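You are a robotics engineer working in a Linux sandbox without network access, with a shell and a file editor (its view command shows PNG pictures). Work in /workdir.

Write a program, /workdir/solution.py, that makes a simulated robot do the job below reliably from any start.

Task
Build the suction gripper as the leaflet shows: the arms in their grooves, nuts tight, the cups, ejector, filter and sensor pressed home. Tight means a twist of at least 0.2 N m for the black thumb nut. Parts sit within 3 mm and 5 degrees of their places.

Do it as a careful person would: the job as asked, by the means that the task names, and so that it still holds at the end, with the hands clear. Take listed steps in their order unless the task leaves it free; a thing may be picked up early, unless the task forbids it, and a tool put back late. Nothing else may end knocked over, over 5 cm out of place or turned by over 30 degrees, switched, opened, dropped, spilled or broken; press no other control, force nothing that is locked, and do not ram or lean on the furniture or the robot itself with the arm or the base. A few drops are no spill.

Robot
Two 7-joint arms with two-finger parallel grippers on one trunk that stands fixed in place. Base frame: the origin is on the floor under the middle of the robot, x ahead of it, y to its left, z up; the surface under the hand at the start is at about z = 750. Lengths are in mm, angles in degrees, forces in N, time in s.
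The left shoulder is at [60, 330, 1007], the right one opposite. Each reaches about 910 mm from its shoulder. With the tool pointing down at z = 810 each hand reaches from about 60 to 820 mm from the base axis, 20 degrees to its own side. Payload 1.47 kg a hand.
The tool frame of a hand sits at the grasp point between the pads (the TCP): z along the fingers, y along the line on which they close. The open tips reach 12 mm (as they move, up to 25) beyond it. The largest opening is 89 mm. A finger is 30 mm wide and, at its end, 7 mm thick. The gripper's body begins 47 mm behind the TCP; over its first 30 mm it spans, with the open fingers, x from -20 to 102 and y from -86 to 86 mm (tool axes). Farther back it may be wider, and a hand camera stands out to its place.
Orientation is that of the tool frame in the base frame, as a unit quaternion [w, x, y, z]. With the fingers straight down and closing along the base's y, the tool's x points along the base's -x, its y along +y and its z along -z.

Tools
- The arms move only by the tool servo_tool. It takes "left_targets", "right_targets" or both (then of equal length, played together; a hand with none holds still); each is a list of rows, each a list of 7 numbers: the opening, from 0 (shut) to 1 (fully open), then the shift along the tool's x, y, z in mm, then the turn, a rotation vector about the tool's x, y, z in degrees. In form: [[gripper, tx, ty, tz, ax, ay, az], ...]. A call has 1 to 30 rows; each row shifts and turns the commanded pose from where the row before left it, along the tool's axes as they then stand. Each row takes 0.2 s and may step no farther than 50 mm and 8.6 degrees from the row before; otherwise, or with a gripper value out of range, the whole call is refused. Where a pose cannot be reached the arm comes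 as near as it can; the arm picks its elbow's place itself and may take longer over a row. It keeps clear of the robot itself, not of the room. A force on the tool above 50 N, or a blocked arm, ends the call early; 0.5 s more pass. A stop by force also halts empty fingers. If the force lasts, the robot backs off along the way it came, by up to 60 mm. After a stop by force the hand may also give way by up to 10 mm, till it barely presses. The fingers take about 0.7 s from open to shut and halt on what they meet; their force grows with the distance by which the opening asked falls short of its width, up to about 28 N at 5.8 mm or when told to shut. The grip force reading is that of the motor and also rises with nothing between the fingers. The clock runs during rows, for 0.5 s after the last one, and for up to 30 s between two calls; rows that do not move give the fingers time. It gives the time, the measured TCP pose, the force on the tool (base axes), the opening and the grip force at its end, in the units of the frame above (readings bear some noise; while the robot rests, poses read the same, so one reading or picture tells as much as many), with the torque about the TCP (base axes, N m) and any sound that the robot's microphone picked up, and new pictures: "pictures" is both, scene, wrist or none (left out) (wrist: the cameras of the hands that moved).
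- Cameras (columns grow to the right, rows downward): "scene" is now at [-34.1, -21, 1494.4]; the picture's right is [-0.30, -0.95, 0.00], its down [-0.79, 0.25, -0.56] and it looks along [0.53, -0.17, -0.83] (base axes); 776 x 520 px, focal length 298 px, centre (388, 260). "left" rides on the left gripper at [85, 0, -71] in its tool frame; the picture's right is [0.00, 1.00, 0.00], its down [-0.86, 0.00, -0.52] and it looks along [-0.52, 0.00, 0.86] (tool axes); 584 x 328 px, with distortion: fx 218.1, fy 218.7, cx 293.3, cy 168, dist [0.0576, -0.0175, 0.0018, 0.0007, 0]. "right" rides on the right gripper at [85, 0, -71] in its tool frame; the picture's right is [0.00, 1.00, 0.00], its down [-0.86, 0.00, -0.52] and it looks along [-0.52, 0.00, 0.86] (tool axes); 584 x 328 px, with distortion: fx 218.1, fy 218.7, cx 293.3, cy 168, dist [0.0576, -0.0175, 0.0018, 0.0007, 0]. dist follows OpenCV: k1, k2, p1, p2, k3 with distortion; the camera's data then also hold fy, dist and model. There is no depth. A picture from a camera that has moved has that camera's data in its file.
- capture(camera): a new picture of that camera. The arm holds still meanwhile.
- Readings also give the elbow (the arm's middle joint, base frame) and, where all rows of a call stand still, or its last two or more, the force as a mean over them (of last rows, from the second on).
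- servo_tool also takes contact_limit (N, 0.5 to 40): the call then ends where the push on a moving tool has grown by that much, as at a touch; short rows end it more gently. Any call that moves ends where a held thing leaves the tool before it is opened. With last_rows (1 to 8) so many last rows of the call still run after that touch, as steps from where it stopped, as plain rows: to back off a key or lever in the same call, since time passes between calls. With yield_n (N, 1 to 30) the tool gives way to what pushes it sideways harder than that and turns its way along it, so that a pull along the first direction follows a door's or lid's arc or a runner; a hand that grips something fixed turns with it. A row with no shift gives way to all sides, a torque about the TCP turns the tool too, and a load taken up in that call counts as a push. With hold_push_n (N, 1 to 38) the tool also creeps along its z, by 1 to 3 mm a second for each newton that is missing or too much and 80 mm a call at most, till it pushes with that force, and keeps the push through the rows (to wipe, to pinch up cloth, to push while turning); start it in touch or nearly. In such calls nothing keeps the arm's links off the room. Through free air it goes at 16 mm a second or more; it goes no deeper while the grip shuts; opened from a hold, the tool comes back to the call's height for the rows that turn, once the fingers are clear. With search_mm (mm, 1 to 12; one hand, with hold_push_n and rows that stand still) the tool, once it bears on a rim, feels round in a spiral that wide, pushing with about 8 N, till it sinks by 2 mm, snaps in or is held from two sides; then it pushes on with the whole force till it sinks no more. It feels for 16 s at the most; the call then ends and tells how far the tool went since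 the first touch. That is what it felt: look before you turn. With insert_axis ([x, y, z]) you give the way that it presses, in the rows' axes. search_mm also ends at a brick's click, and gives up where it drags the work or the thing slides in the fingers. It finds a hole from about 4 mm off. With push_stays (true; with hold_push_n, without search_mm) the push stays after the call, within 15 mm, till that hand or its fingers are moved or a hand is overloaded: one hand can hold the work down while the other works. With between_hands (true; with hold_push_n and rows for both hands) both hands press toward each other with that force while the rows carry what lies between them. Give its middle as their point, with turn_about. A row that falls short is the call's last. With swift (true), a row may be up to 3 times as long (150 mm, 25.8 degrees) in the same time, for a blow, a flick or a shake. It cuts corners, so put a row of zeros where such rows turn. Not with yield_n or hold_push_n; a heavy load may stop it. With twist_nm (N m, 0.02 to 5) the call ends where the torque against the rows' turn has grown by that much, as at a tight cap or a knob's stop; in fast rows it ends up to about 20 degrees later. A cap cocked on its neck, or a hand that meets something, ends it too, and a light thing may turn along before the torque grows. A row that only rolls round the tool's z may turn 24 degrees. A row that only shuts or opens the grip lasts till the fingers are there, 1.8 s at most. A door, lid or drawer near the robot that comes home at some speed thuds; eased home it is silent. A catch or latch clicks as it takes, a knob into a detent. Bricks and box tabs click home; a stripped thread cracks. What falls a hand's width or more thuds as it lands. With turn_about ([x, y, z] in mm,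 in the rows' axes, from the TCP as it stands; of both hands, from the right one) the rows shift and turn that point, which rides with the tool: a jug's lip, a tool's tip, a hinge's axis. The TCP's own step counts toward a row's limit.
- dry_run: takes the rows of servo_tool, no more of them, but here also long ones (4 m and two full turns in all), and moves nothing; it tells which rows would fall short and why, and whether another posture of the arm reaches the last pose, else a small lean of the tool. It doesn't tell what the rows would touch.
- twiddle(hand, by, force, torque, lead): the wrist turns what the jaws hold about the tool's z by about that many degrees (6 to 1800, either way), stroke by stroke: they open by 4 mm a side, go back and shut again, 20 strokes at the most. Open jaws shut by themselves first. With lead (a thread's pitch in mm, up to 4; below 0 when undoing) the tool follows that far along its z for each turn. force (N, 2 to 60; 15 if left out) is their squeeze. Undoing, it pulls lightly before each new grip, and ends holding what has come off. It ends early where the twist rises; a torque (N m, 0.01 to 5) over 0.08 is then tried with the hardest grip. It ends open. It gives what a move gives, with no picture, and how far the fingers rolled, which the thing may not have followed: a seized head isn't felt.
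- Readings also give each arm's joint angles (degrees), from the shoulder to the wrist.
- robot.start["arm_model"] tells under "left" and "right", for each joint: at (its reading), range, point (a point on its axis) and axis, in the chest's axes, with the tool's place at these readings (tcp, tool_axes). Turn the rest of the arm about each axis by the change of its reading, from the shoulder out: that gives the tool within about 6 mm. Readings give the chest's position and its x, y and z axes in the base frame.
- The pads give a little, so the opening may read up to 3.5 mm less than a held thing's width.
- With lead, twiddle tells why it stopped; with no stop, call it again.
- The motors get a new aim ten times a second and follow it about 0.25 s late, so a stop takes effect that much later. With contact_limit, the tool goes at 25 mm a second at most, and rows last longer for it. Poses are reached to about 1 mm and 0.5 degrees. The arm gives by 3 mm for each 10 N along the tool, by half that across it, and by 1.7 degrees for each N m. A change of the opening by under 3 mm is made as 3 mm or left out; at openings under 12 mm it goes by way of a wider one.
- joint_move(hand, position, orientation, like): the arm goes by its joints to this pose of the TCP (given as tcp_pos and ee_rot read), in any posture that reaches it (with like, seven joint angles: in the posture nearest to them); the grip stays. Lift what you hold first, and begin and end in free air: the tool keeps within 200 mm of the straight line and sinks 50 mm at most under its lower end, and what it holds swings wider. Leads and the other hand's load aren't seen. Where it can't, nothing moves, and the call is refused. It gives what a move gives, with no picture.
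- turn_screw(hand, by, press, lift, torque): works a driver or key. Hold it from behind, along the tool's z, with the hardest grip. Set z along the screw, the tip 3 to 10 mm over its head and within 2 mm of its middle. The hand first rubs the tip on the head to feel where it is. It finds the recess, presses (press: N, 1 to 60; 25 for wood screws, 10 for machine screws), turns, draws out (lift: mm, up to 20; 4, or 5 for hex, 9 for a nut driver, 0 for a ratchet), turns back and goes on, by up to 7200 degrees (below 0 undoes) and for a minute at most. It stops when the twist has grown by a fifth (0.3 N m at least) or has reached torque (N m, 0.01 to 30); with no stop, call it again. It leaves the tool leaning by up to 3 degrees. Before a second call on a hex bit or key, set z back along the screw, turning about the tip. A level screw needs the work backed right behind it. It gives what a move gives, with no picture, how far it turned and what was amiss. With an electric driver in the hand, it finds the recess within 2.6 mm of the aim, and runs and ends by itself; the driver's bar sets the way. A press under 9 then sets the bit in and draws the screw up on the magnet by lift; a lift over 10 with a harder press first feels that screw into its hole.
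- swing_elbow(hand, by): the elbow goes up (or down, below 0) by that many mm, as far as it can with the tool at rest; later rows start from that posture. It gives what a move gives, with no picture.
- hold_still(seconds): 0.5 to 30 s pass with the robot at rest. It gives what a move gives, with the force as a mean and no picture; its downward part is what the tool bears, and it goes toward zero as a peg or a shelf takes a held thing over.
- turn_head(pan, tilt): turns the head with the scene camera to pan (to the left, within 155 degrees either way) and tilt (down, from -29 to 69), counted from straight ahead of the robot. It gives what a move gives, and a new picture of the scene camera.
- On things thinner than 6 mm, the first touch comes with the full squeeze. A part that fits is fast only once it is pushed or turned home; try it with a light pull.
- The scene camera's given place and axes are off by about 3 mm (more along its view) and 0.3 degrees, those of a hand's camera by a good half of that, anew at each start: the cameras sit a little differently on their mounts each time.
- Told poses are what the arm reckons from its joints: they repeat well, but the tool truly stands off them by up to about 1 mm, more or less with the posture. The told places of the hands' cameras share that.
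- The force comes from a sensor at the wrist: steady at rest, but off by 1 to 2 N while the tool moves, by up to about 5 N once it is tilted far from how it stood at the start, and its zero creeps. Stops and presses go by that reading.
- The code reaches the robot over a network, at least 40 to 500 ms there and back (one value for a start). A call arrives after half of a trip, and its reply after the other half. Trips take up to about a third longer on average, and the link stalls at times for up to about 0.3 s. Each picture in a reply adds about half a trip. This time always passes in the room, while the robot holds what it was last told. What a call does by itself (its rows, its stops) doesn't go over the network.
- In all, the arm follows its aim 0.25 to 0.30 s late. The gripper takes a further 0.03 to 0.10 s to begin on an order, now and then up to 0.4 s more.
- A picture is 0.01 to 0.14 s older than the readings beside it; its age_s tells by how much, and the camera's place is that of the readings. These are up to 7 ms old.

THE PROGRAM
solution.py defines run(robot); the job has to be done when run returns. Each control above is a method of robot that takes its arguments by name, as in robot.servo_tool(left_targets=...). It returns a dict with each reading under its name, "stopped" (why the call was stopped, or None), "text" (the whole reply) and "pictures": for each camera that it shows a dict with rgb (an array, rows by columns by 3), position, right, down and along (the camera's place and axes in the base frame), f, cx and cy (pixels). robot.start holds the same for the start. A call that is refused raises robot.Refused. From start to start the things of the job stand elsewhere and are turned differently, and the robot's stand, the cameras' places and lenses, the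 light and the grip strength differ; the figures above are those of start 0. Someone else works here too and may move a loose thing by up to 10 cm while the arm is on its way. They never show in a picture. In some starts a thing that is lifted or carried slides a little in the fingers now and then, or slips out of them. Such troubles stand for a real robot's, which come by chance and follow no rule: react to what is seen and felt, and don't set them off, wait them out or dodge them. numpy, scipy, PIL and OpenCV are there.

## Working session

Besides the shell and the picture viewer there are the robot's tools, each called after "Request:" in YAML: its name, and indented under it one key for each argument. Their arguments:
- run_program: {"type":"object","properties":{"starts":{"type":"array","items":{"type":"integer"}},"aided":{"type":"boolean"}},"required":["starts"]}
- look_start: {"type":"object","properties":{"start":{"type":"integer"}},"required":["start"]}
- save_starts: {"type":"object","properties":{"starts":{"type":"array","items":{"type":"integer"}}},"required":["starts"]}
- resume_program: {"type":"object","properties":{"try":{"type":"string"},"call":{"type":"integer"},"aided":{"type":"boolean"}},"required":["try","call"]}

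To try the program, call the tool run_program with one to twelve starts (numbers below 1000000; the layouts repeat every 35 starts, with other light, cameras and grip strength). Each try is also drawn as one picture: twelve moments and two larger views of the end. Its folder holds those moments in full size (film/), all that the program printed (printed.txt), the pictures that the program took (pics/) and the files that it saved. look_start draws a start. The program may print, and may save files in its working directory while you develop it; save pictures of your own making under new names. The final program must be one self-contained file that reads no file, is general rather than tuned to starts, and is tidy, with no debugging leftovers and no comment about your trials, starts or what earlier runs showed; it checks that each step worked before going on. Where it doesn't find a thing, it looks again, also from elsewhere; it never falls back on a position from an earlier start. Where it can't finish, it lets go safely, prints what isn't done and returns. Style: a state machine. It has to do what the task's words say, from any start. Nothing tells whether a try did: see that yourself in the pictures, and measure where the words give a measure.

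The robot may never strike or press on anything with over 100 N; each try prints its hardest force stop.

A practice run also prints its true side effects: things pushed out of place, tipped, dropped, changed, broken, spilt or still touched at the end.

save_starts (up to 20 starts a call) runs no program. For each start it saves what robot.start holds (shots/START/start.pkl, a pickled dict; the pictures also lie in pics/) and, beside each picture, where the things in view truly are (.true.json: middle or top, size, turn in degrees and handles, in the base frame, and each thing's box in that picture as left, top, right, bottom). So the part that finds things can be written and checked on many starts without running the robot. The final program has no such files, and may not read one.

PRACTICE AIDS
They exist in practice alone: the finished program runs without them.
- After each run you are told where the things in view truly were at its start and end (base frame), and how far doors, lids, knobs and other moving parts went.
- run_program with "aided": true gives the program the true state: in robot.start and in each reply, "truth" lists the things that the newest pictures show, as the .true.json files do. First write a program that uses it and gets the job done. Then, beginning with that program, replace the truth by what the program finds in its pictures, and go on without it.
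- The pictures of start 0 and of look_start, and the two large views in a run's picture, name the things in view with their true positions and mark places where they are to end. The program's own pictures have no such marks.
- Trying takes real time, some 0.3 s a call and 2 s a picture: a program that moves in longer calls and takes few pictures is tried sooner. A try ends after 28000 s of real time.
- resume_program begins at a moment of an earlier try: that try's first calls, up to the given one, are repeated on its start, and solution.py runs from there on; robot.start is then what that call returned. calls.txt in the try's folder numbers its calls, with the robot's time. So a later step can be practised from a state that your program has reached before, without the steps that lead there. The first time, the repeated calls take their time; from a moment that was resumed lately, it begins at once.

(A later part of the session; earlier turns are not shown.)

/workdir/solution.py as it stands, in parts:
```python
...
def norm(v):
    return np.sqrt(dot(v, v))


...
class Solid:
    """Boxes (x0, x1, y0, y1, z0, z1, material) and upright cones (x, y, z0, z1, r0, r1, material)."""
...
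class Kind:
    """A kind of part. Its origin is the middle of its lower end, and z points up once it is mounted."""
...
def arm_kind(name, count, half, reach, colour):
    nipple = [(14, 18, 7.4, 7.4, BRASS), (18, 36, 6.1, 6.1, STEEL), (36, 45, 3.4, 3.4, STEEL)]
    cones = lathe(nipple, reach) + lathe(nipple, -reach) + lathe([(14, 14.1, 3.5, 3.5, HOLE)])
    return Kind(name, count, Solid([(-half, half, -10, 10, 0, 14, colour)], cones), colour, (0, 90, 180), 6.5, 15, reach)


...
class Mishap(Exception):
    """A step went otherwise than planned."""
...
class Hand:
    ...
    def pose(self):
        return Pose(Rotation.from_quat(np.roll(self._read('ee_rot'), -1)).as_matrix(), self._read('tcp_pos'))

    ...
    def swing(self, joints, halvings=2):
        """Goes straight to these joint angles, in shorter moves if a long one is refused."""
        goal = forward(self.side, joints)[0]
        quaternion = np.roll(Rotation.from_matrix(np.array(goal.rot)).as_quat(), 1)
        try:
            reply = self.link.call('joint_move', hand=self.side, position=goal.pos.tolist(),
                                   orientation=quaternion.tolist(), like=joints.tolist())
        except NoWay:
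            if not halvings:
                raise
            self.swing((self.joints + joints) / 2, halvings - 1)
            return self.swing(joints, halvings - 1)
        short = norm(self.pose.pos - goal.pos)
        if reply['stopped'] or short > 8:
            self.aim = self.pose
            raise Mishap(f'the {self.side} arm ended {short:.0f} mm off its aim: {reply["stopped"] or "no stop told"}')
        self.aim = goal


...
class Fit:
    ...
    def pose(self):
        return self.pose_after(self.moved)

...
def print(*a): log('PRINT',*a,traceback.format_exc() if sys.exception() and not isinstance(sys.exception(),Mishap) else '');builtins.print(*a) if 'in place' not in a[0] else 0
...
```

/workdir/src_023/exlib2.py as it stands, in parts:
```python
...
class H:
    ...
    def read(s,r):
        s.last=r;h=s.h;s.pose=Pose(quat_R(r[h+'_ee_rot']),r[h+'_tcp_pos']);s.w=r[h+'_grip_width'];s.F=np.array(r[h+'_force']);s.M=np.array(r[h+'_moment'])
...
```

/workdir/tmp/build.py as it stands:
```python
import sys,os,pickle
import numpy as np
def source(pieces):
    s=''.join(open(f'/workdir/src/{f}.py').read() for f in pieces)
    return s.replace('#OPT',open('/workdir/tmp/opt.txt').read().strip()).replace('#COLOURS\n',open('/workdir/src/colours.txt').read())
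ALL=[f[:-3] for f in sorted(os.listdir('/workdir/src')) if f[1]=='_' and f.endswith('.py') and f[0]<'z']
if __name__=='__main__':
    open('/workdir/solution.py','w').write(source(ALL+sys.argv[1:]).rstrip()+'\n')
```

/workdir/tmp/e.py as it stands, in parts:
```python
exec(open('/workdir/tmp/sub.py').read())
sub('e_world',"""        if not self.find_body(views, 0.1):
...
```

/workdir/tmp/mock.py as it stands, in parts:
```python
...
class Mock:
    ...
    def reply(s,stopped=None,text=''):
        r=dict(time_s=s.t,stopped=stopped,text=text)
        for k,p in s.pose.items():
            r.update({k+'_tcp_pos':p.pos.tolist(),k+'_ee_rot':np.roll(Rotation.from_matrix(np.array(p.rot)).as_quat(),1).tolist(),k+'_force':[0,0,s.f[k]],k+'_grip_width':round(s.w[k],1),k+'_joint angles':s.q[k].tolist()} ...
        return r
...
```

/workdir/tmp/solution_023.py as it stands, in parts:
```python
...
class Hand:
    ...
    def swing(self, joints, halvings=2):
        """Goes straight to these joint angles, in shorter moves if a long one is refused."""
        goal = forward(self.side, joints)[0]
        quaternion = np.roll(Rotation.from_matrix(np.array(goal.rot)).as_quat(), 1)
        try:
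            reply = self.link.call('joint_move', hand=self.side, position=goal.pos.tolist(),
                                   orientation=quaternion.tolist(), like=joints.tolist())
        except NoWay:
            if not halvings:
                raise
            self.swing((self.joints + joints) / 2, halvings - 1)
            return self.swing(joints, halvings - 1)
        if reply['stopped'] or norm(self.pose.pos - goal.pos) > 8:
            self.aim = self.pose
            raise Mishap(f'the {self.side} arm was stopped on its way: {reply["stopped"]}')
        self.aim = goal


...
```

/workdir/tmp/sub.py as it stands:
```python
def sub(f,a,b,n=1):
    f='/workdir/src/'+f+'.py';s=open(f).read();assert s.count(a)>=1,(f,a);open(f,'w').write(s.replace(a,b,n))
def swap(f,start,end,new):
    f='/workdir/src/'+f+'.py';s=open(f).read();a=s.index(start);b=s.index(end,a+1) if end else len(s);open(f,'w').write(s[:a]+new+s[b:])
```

```bash
cd /workdir; n=$(grep -n -m1 'met nothing' runs/mock_26/log.txt | cut -d: -f1); sed -n "$((n-32)),$((n+2))p" runs/mock_26/log.txt | cut -c1-200; cat tmp/mock.py
```

```text
  #448 servo r n4 d[-1.   1.9  5.2] T0.8 p [ 573.  -180.1  962.9] F [0 0 0] w 52.0 
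  #449 servo r n9 d[  0.   -0.1 -45. ] T1.8 p [ 573.  -180.2  917.9] F [0 0 0] w 52.0 
  #450 servo r n7 d[  0.  -0. -10.] T1.4 p [ 573.  -180.2  907.9] F [0 0 0] w 52.0 
  #451 servo r n1 d[0. 0. 0.] T0.2 p [ 573.  -180.2  907.9] F [0 0 0] w 30.0 
  #452 servo r n5 d[-0.  0. 15.] T1.0 p [ 573.  -180.2  922.9] F [0 0 0] w 30.0 
  #453 servo r n9 d[-0.   0.1 40. ] T1.8 p [ 573.  -180.1  962.9] F [0 0 0] w 30.0 
CARRY  t=532 real=181 cpu=182 call=453
  #454 look 107
      trace blue cup q3.1 est [ 573.3 -180.1  941.2] tilt 1.3 yaw -170.6 | true err [ 0.  -0.   0.2] tilt 0 yaw 0 (0.1s)
      place near cup of the right arm tilt 2 right c0.1 lean 1 alpha 1 roll -1 open 52 at [ 562.4 -182.8  898.3] (0.1s)
  #455 joint r  T3.0 p [ 562.4 -182.8  934.6] F [0 0 0] w 30.0 
MOUNT  t=535 real=182 cpu=182 call=455
  #456 look 108
      follow_body True [640.2 -70.1 758.3] yaw -0.00 (0.1s)
      follow_arm [-0.   1.2 -0. ] 0.1 (0.0s)
      trace blue cup q3.1 est [ 562.1 -182.3  912.8] tilt 1.5 yaw -91.6 | true err [ 0.1 -0.   0.2] tilt 2 yaw 0 (0.2s)
  #457 servo r n3 d[ -0.   -0.4 -14.7] T0.6 p [ 562.4 -183.2  919.9] F [0 0 0] w 30.0 
      line_up off 0.37 (0.0s)
  #458 look 109
      follow_body True [640.2 -70.1 758.2] yaw 0.04 (0.1s)
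      follow_arm [-0.1  1.2 -0. ] 0.1 (0.0s)
      trace blue cup q3.1 est [ 562.2 -182.6  898.1] tilt 1.6 yaw -86.9 | true err [ 0.1 -0.   0.1] tilt 2 yaw 0 (0.2s)
  #459 servo r n2 d[-0.1 -0.  -8.1] T0.4 p [ 562.3 -183.2  911.8] F [0 0 0] w 30.0 
      line_up off 0.05 (0.0s)
  #460 look 110
      follow_body True [640.1 -70.1 758.2] yaw 0.08 (0.1s)
      follow_arm [-0.1  1.1 -0.1] 0.1 (0.0s)
      trace blue cup q3.1 est [ 562.1 -182.7  890. ] tilt 1.7 yaw -92.4 | true err [ 0.1 -0.   0.1] tilt 2 yaw 0 (0.2s)
  #461 servo r n1 d[ 0.1 -0.  -0. ] T0.2 p [ 562.4 -183.2  911.8] F [0 0 0] w 30.0 
      line_up off 0.08 (0.0s)
INSERT  t=536 real=183 cpu=184 call=461
  #462 servo r n8 d[  0.   -0.  -10.8] T1.6 p [ 562.4 -183.2  901. ] F [0 0 0] w 30.0 
PRINT the blue cup met nothing at its place. 
RECOVER  t=538 real=183 cpu=184 call=462
  #463 servo r n6 d[ 0.1 -0.4 15. ] T1.2 p [ 562.5 -183.6  916. ] F [0 0 0] w 30.0 
# crude kinematic stand-in for the robot, to catch coding errors: python tmp/mock.py layout [seed] [slip chance]
import sys,os
ARGS=sys.argv[1:];_n=__name__;__name__='x';exec(open('/workdir/tmp/plan.py').read().replace("'tmp/off.py'","'/workdir/tmp/off.py'"));__name__=_n
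d='/workdir/runs/mock_%s'%ARGS[0];os.makedirs(d,exist_ok=True);os.chdir(d)
exec(open('/workdir/src/z_debug.py').read().replace('#OPT','{}'))
class Mock:
    class Refused(Exception): pass
    def __init__(s,layout,seed,slip):
        s.rng=np.random.default_rng(seed);s.W=world_of(layout,s.rng);s.slip=slip;s.t=0;s.snapped=set()
        s.aim={'left':Pose(DOWN,(446,125,1028)),'right':Pose(DOWN,(418,-199,1084))};s.pose=dict(s.aim)
        s.q={k:best_posture(k,p[None])[0][0] for k,p in s.aim.items()};s.w={k:88.8 for k in s.aim};s.held={k:None for k in s.aim};s.f={k:0 for k in s.aim}
        s.start=s.reply()
    def reply(s,stopped=None,text=''):
        r=dict(time_s=s.t,stopped=stopped,text=text)
        for k,p in s.pose.items():
            r.update({k+'_tcp_pos':p.pos.tolist(),k+'_ee_rot':np.roll(Rotation.from_matrix(np.array(p.rot)).as_quat(),1).tolist(),k+'_force':[0,0,s.f[k]],k+'_grip_width':round(s.w[k],1),k+'_joint angles':s.q[k].tolist()})
        return r
    def slot_under(s,part):
        for sl in s.W.slots+s.W.sockets:
            if (sl.kind is part.kind or sl.kind is None and part.kind in FITTINGS) and sl.part in(None,part):
                off=s.W.seat(sl).inverse()@part.pose
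                if norm(off.pos[:2])<2.5 and angle(off.axis,Z)<10 and off.pos[2]<sl.entry+30: return sl
    def gap(s,part):
        sl=s.slot_under(part)
        if sl: return part.pose.pos[2]-s.W.seat(sl).pos[2]-(0 if part in s.snapped else sl.slack),sl
        return s.W.floor.plus(s.W.things([part,SURROUNDINGS,KIT_BOARD,LEAFLET])).gaps(part.pose(part.kind.solid.skin(3))).min(),None
    def release(s,k,wild=False):
        part,_=s.held[k];s.held[k]=None;g,sl=s.gap(part)
        if sl: s.W.put(part,s.W.seat(sl).shifted((0 if part in s.snapped else sl.slack)*Z),sl);return
        q=guess_of(part.kind,part.pose)
        if wild: q+=s.rng.normal(size=6)*(20,20,0,40,60*(not part.kind.is_arm),40*part.kind.is_arm)
        if not part.kind.is_arm: q=guess_of(part.kind,tumbled(part.kind,q))
        s.W.put(part,tumbled(part.kind,at_rest(part.kind,q[None])[0]));s.W.put(part,part.pose.shifted(-s.gap(part)[0]*Z))
    def place(s,k):
        s.pose[k]=s.aim[k];s.f[k]=0;part=None
        if s.held[k]: part,rel=s.held[k];part.pose=s.aim[k]@rel;g,sl=s.gap(part) if part.pose.pos[2]<900 else (9,None)
        elif s.w[k]<3:
            tip=s.aim[k](TIP*Z);near=[p for p in s.W.parts if p.kind in FITTINGS and p.slot and norm((p.pose.pos-tip)[:2])<12]
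            if near: part=near[0];sl=part.slot;g=tip[2]-part.pose.pos[2]-part.kind.solid.high[2]
        if part and g<0:
            s.pose[k]=s.aim[k].shifted(-g*Z);s.f[k]=-g/0.7
            if s.held[k]: part.pose=s.pose[k]@rel
            if s.f[k]>20 and sl in s.W.slots and part not in s.snapped and (part.kind.is_cup or part.kind in FITTINGS):
                s.snapped.add(part)
                if not s.held[k]: s.W.put(part,s.W.seat(sl),sl)
                s.place(k);return 'heard: snap'
        return ''
    def grip(s,k,w):
        if s.held[k]:
            if w>s.w[k]+1: s.release(k);s.w[k]=w
            return
        if w<s.w[k]-1:
            for p in s.W.parts:
                pts=s.pose[k].inverse()(p.pose(p.kind.solid.skin(1.5)));m=(abs(pts[:,0])<15)&(pts[:,2]<TIP)&(pts[:,2]>-11)&(abs(pts[:,1])<s.w[k]/2+1)
                if m.any() and np.ptp(pts[m,1])>w:
                    rel=(s.pose[k].inverse()@p.pose).shifted(-Y*(pts[m,1].max()+pts[m,1].min())/2);s.w[k]=np.ptp(pts[m,1]);s.held[k]=(p,rel);s.W.put(p,p.pose);return
        s.w[k]=w
    def maybe_slip(s,k):
        if s.held[k] and s.held[k][0] not in s.snapped and s.rng.random()<s.slip:
            log('MOCK SLIP');s.release(k,True);s.w[k]=0;return True
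    def servo_tool(s,left_targets=None,right_targets=None,contact_limit=None,**kw):
        k='left' if left_targets else 'right';rows=left_targets or right_targets;f0=s.f[k];text='';stop=None
        assert len(rows)<=30
        for row in rows:
            assert norm(np.array(row[1:4]))<=50 and norm(np.array(row[4:]))<=8.6 and 0<=row[0]<=1
            s.t+=.2;s.aim[k]=s.aim[k]@Pose(turn(np.array(row[4:],float)),row[1:4]);s.grip(k,row[0]*88.8);text+=s.place(k)
            if contact_limit and s.f[k]-f0>contact_limit: stop='touch';text+=" on the row's line";break
        q=postures_near(k,s.pose[k][None],s.q[k])
        if len(q): s.q[k]=q[0]
        else: log('MOCK no posture')
        if s.f[k]==0 and s.maybe_slip(k): stop='the held thing left the tool'
        return s.reply(stop,text)
    def joint_move(s,hand,position,orientation,like):
        s.t+=3;s.aim[hand]=Pose(Rotation.from_quat(np.roll(orientation,-1)).as_matrix(),position);s.q[hand]=np.array(like);s.place(hand)
        return s.reply('the held thing left the tool' if s.maybe_slip(hand) else None)
    def twiddle(s,hand,**kw):
        for sl in s.W.mounted():
            if sl.kind is NUT and norm((sl.part.pose.pos-s.pose[hand].pos)[:2])<3: s.snapped.add(sl.part);s.W.put(sl.part,s.W.seat(sl),sl)
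        s.aim[hand]=s.aim[hand].shifted(-5*Z);s.w[hand]=39;s.place(hand);return s.reply('torque')
    def capture(s,camera):
        cam=s.pose[camera]@CAMERA_MOUNT;h=FakeHand(camera);h.width=s.w[camera]
        pic=dict(rgb=np.zeros((328,584,3),np.uint8),position=cam.pos,right=cam.rot[:,0],down=cam.rot[:,1],along=cam.rot[:,2],f=218.,cx=292.,cy=164.)
        v=View(h,pic);v.focal=218.;p=Patch(v,s.W.things()+[(fingers(h.width),v.tool)],jaws_hide=False)
        pts=p.rays*np.minimum(p.depth,3000)[...,None];n=unit(np.cross(np.gradient(pts,axis=0),np.gradient(pts,axis=1)))
        im=usual_rgb(p.material)*(.85+.2*abs(n@unit(vec(.3,.2,1))))[...,None]
        pic['rgb']=np.clip(cv2.GaussianBlur(im,(0,0),.6)+s.rng.normal(size=im.shape)*1.5,0,255).astype(np.uint8)
        r=s.reply();r['pictures']={camera:pic};names={v:k for k,v in KIND_OF.items()}
        r['truth']=[dict(name=names[p.kind],centre=p.middle,tilt=round(angle(p.pose.axis,Z)),yaw=0) for p in s.W.parts];return r
Job.is_caught=lambda self:True
_probe=Job.probe;Job.probe=lambda self,*a:_probe(self,*a) or True
M=Mock(int(ARGS[0]),int(ARGS[1]) if len(ARGS)>1 else 0,float(ARGS[2]) if len(ARGS)>2 else 0);run(M)
builtins.print('mock mounted',len(M.W.mounted()),'fast',len(M.snapped),'calls',NCALL,'looks',NLOOK)
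```

```bash
cd /workdir; n=$(grep -n -m1 'met nothing' runs/mock_26/log.txt | cut -d: -f1); sed -n "$((n-85)),$((n-32))p" runs/mock_26/log.txt | cut -c1-170
```

```text
FASTEN  t=480 real=172 cpu=173 call=414
  #415 joint r  T3.0 p [ 562.3 -184.   962.8] F [0 0 0] w 88.8 
  #416 servo r n1 d[0. 0. 0.] T0.2 p [ 562.3 -184.   962.8] F [0 0 0] w 52.0 
  #417 look 101
      follow_body True [640.2 -70.1 758.3] yaw 0.03 (0.1s)
      follow_arm [-0.   1.2 -0. ] 0.3 (0.0s)
  #418 joint r  T3.0 p [ 562.7 -184.5  963.1] F [0 0 0] w 52.0 
  #419 look 102
      follow_body True [640.2 -70.3 758.5] yaw 0.03 (0.1s)
      follow_arm [ 0.   1.2 -0.1] 0.4 (0.0s)
  #420 servo r n1 d[ 0. -0. -0.] T0.2 p [ 562.7 -184.5  963.1] F [0 0 0] w 52.0 
  #421 servo r n10 d[ -0.3   1.  -45. ] T2.0 p [ 562.4 -183.5  918.1] F [0 0 0] w 52.0 
  #422 servo r n7 d[ -0.1   0.2 -10. ] T1.4 p [ 562.3 -183.3  908.1] F [0 0 0] w 52.0 
  #423 servo r n1 d[0. 0. 0.] T0.2 p [ 562.3 -183.3  908.1] F [0. 0. 0.] w 30.0 
  #424 servo r n6 d[-0.9 -0.2 -4.4] T1.2 p [ 561.4 -183.5  908.1] F [0.  0.  6.3] w 30.0 
  #425 servo r n6 d[-0.5 -0.1 -4.4] T1.2 p [ 561.  -183.6  899.3] F [0 0 0] w 30.0 
  #426 servo r n6 d[-0.3 -0.1 -4.4] T1.2 p [ 560.7 -183.7  898.8] F [0.  0.  5.5] w 30.0 
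  #427 servo r n6 d[-0.1 -0.  -4.4] T1.2 p [ 560.6 -183.7  898.8] F [ 0.   0.  11.7] w 30.0 
  #428 servo r n6 d[-0.1 -0.  -4.4] T1.2 p [ 560.5 -183.8  898.8] F [ 0.  0. 18.] w 30.0 
  #429 servo r n6 d[-0.  -0.  -4.4] T1.2 p [ 560.5 -183.8  898.8] F [ 0.   0.  24.2] w 30.0 
  #430 servo r n6 d[-0.  -0.  -4.4] T1.2 p [ 560.5 -183.8  898.8] F [ 0.   0.  30.4] w 30.0 
  #431 servo r n6 d[-0.  -0.  -4.4] T1.2 p [ 560.5 -183.8  898.8] F [ 0.   0.  36.7] w 30.0 
  #432 servo r n30 d[ 6.2  1.7 22.4] T6.0 p [ 566.7 -182.1  908.1] F [ 0.   0.  17.9] w 30.0 
  #433 servo r n3 d[0.6 0.2 2.2] T0.6 p [ 567.3 -181.9  908.1] F [ 0.   0.  14.7] w 30.0 
  #434 servo r n14 d[ 2.7  0.7 10. ] T2.8 p [ 570.  -181.2  908.1] F [0.  0.  0.4] w 30.0 
  #435 look 103
      follow_body True [640.1 -70.1 758.2] yaw 0.01 (0.1s)
      follow_arm [ 0.   1.1 -0.1] 0.2 (0.0s)
      trace blue cup q2.9 est [ 562.  -182.6  877.1] tilt 1.5 yaw -136.1 | true err [-11.2  -2.4  -8.9] tilt 0 yaw 0 (0.2s)
      follow_part near cup of the right arm [ 0.1 -0.   0.3] 1.1 (0.2s)
  #436 servo r n1 d[0. 0. 0.] T0.2 p [ 570.  -181.2  907.8] F [0 0 0] w 52.0 
  #437 servo r n6 d[ 0.1 -0.3 15. ] T1.2 p [ 570.1 -181.6  922.8] F [0 0 0] w 52.0 
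  #438 servo r n8 d[ 0.2 -0.9 40. ] T1.6 p [ 570.3 -182.5  962.8] F [0 0 0] w 52.0 
VERIFY  t=512 real=176 cpu=177 call=438
  #439 look 104
  #440 joint r  T3.0 p [ 519.8 -159.5  966.5] F [0 0 0] w 52.0 
  #441 joint r  T3.0 p [ 519.8 -159.5  931.5] F [0 0 0] w 52.0 
  #442 servo r n1 d[0. 0. 0.] T0.2 p [ 519.8 -159.5  931.5] F [0 0 0] w 88.8 
  #443 look 105
      follow_body True [640. -70. 758.] yaw -0.04 (0.1s)
      follow_arm [ 0.2  1.  -0.1] -0.0 (0.0s)
      trace blue cup q2.3 est [ 567.4 -181.   882. ] tilt 18.1 yaw 8.5 | true err [-5.9 -0.8 -4. ] tilt 0 yaw 0 (0.2s)
      follow_part near cup of the right arm [0.3 0.3 6.3] 18.5 (0.2s)
CHOOSE  t=519 real=177 cpu=178 call=443
      pick blue cup [ 567.4 -181.   882. ] -> near cup of the right arm stages 1: right c5.9 lean 18 alpha 0 roll -2 open 52 at [ 574.1 -180.   902.9] (1.6s)
APPROACH  t=519 real=179 cpu=180 call=443
  #444 joint r  T3.0 p [ 519.8 -159.5  966.5] F [0 0 0] w 88.8 
  #445 joint r  T3.0 p [ 574.7 -181.9  957.9] F [0 0 0] w 88.8 
  #446 servo r n1 d[0. 0. 0.] T0.2 p [ 574.7 -181.9  957.9] F [0 0 0] w 52.0 
  #447 look 106
      refresh blue cup True est [ 573.2 -180.2  885.9] tilt 0.4 yaw 177.4 | true err [-0.  -0.1 -0.1] tilt 0 yaw 0 (0.5s)
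      pick blue cup [ 573.2 -180.2  885.9] -> near cup of the right arm stages 1: right c4.1 lean 0 alpha 0 roll 0 open 52 at [ 573.  -180.2  907.9] (0.7s)
GRASP  t=525 real=181 cpu=182 call=447
  #448 servo r n4 d[-1.   1.9  5.2] T0.8 p [ 573.  -180.1  962.9] F [0 0 0] w 52.0 
```

```bash
cd /workdir; python - <<'E'
exec(open('/workdir/tmp/sub.py').read())
sub('c_hands','''        short = norm(self.pose.pos - goal.pos)
        if reply['stopped'] or short > 8:
            self.aim = self.pose
            raise Mishap(f'the {self.side} arm ended {short:.0f} mm off its aim: {reply["stopped"] or "no stop told"}')
''','''        if reply['stopped'] or norm(self.pose.pos - goal.pos) > 8:
            self.aim = self.pose
            raise Mishap(f'the {self.side} arm did not get to its aim: {reply["stopped"] or "it fell short"}')
''')
sub('b_models','''    return Kind(name, count, Solid([(-half, half, -10, 10, 0, 14, colour)], cones), colour, (0, 90, 180), 6.5, 15, reach)
''','''    solid = Solid([(-half, half, -10, 10, 0, 14, colour)], cones)
    return Kind(name, count, solid, colour, (0, 90, 180), 6.5, 15, reach)
''')
E
python tmp/build.py; python -m py_compile solution.py && echo compiled; awk 'length>120{print FILENAME": "FNR": "length}' solution.py; diff tmp/solution_023.py solution.py; grep -nE 'open\(|pickle|truth|import ' solution.py; python -c "import solution; print('imports')"; cp solution.py tmp/solution_025.py; cp -r src src_025; grep -lE '.' /dev/null; ls runs | grep -E 'start14[0-9][0-9]$'
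```

```text
compiled
336c336,337
<     return Kind(name, count, Solid([(-half, half, -10, 10, 0, 14, colour)], cones), colour, (0, 90), 6.5, 15, reach)
---
>     solid = Solid([(-half, half, -10, 10, 0, 14, colour)], cones)
>     return Kind(name, count, solid, colour, (0, 90, 180), 6.5, 15, reach)
596c597
<             raise Mishap(f'the {self.side} arm was stopped on its way: {reply["stopped"]}')
---
>             raise Mishap(f'the {self.side} arm did not get to its aim: {reply["stopped"] or "it fell short"}')
1143c1144
<         ways = grid([yaw], [pitch], (0, 0, 0, 20, -20, 40, -40, 55, -55, 90, -90, 90, -90))
---
>         ways = grid([yaw], [pitch], (0, 0, 0, 20, -20, 40, -40, 55, -55, 90, -90, 90, -90, 135, -135, 180))
1751c1752
<         lean, roll = grid(np.arange(-45, 46, 15), np.arange(-105, 106, 15)).T
---
>         lean, roll = grid(np.arange(-45, 46, 15), np.arange(-165, 181, 15)).T
1855c1856
<                        for more in ((0, -15) if kind.is_arm else (0, 12))]
---
>                        for more in ((0, -15, 58) if kind.is_arm else (0, 12))]
1973a1975,1985
>     def arrive(self, hand, goal, like, opening):
>         """Takes an empty hand to goal and gives it this opening: beforehand, if there is little room for that there."""
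>         relief = self.world.relief().widened(6)
>         swept = np.vstack([points for width in np.linspace(hand.width, opening, 4)
>                            for points in gripper_points(round(width))[:2]])
>         here, there = (relief.gaps(pose(swept)).min() for pose in (hand.pose, goal))
>         if there < min(here, 15):
>             hand.set_opening(opening)
>         self.travel(hand, goal, like)
>         hand.set_opening(opening)
> 
2084,2085c2096
<                 self.pilot.travel(self.hand, tools[best], joints[best])
<                 self.hand.set_opening(FULL_OPENING)
---
>                 self.pilot.arrive(self.hand, tools[best], joints[best], FULL_OPENING)
2170,2171c2181
<         self.pilot.travel(self.hand, hold.hover, hold.joints)
<         self.hand.set_opening(hold.opening)
---
>         self.pilot.arrive(self.hand, hold.hover, hold.joints, hold.opening)
8:import collections
9:import contextlib
10:import copy
11:import functools
12:import heapq
13:import itertools
14:from dataclasses import dataclass, field
16:import cv2
17:import numpy as np
18:import scipy.linalg
19:from scipy.spatial.transform import Rotation
imports
```

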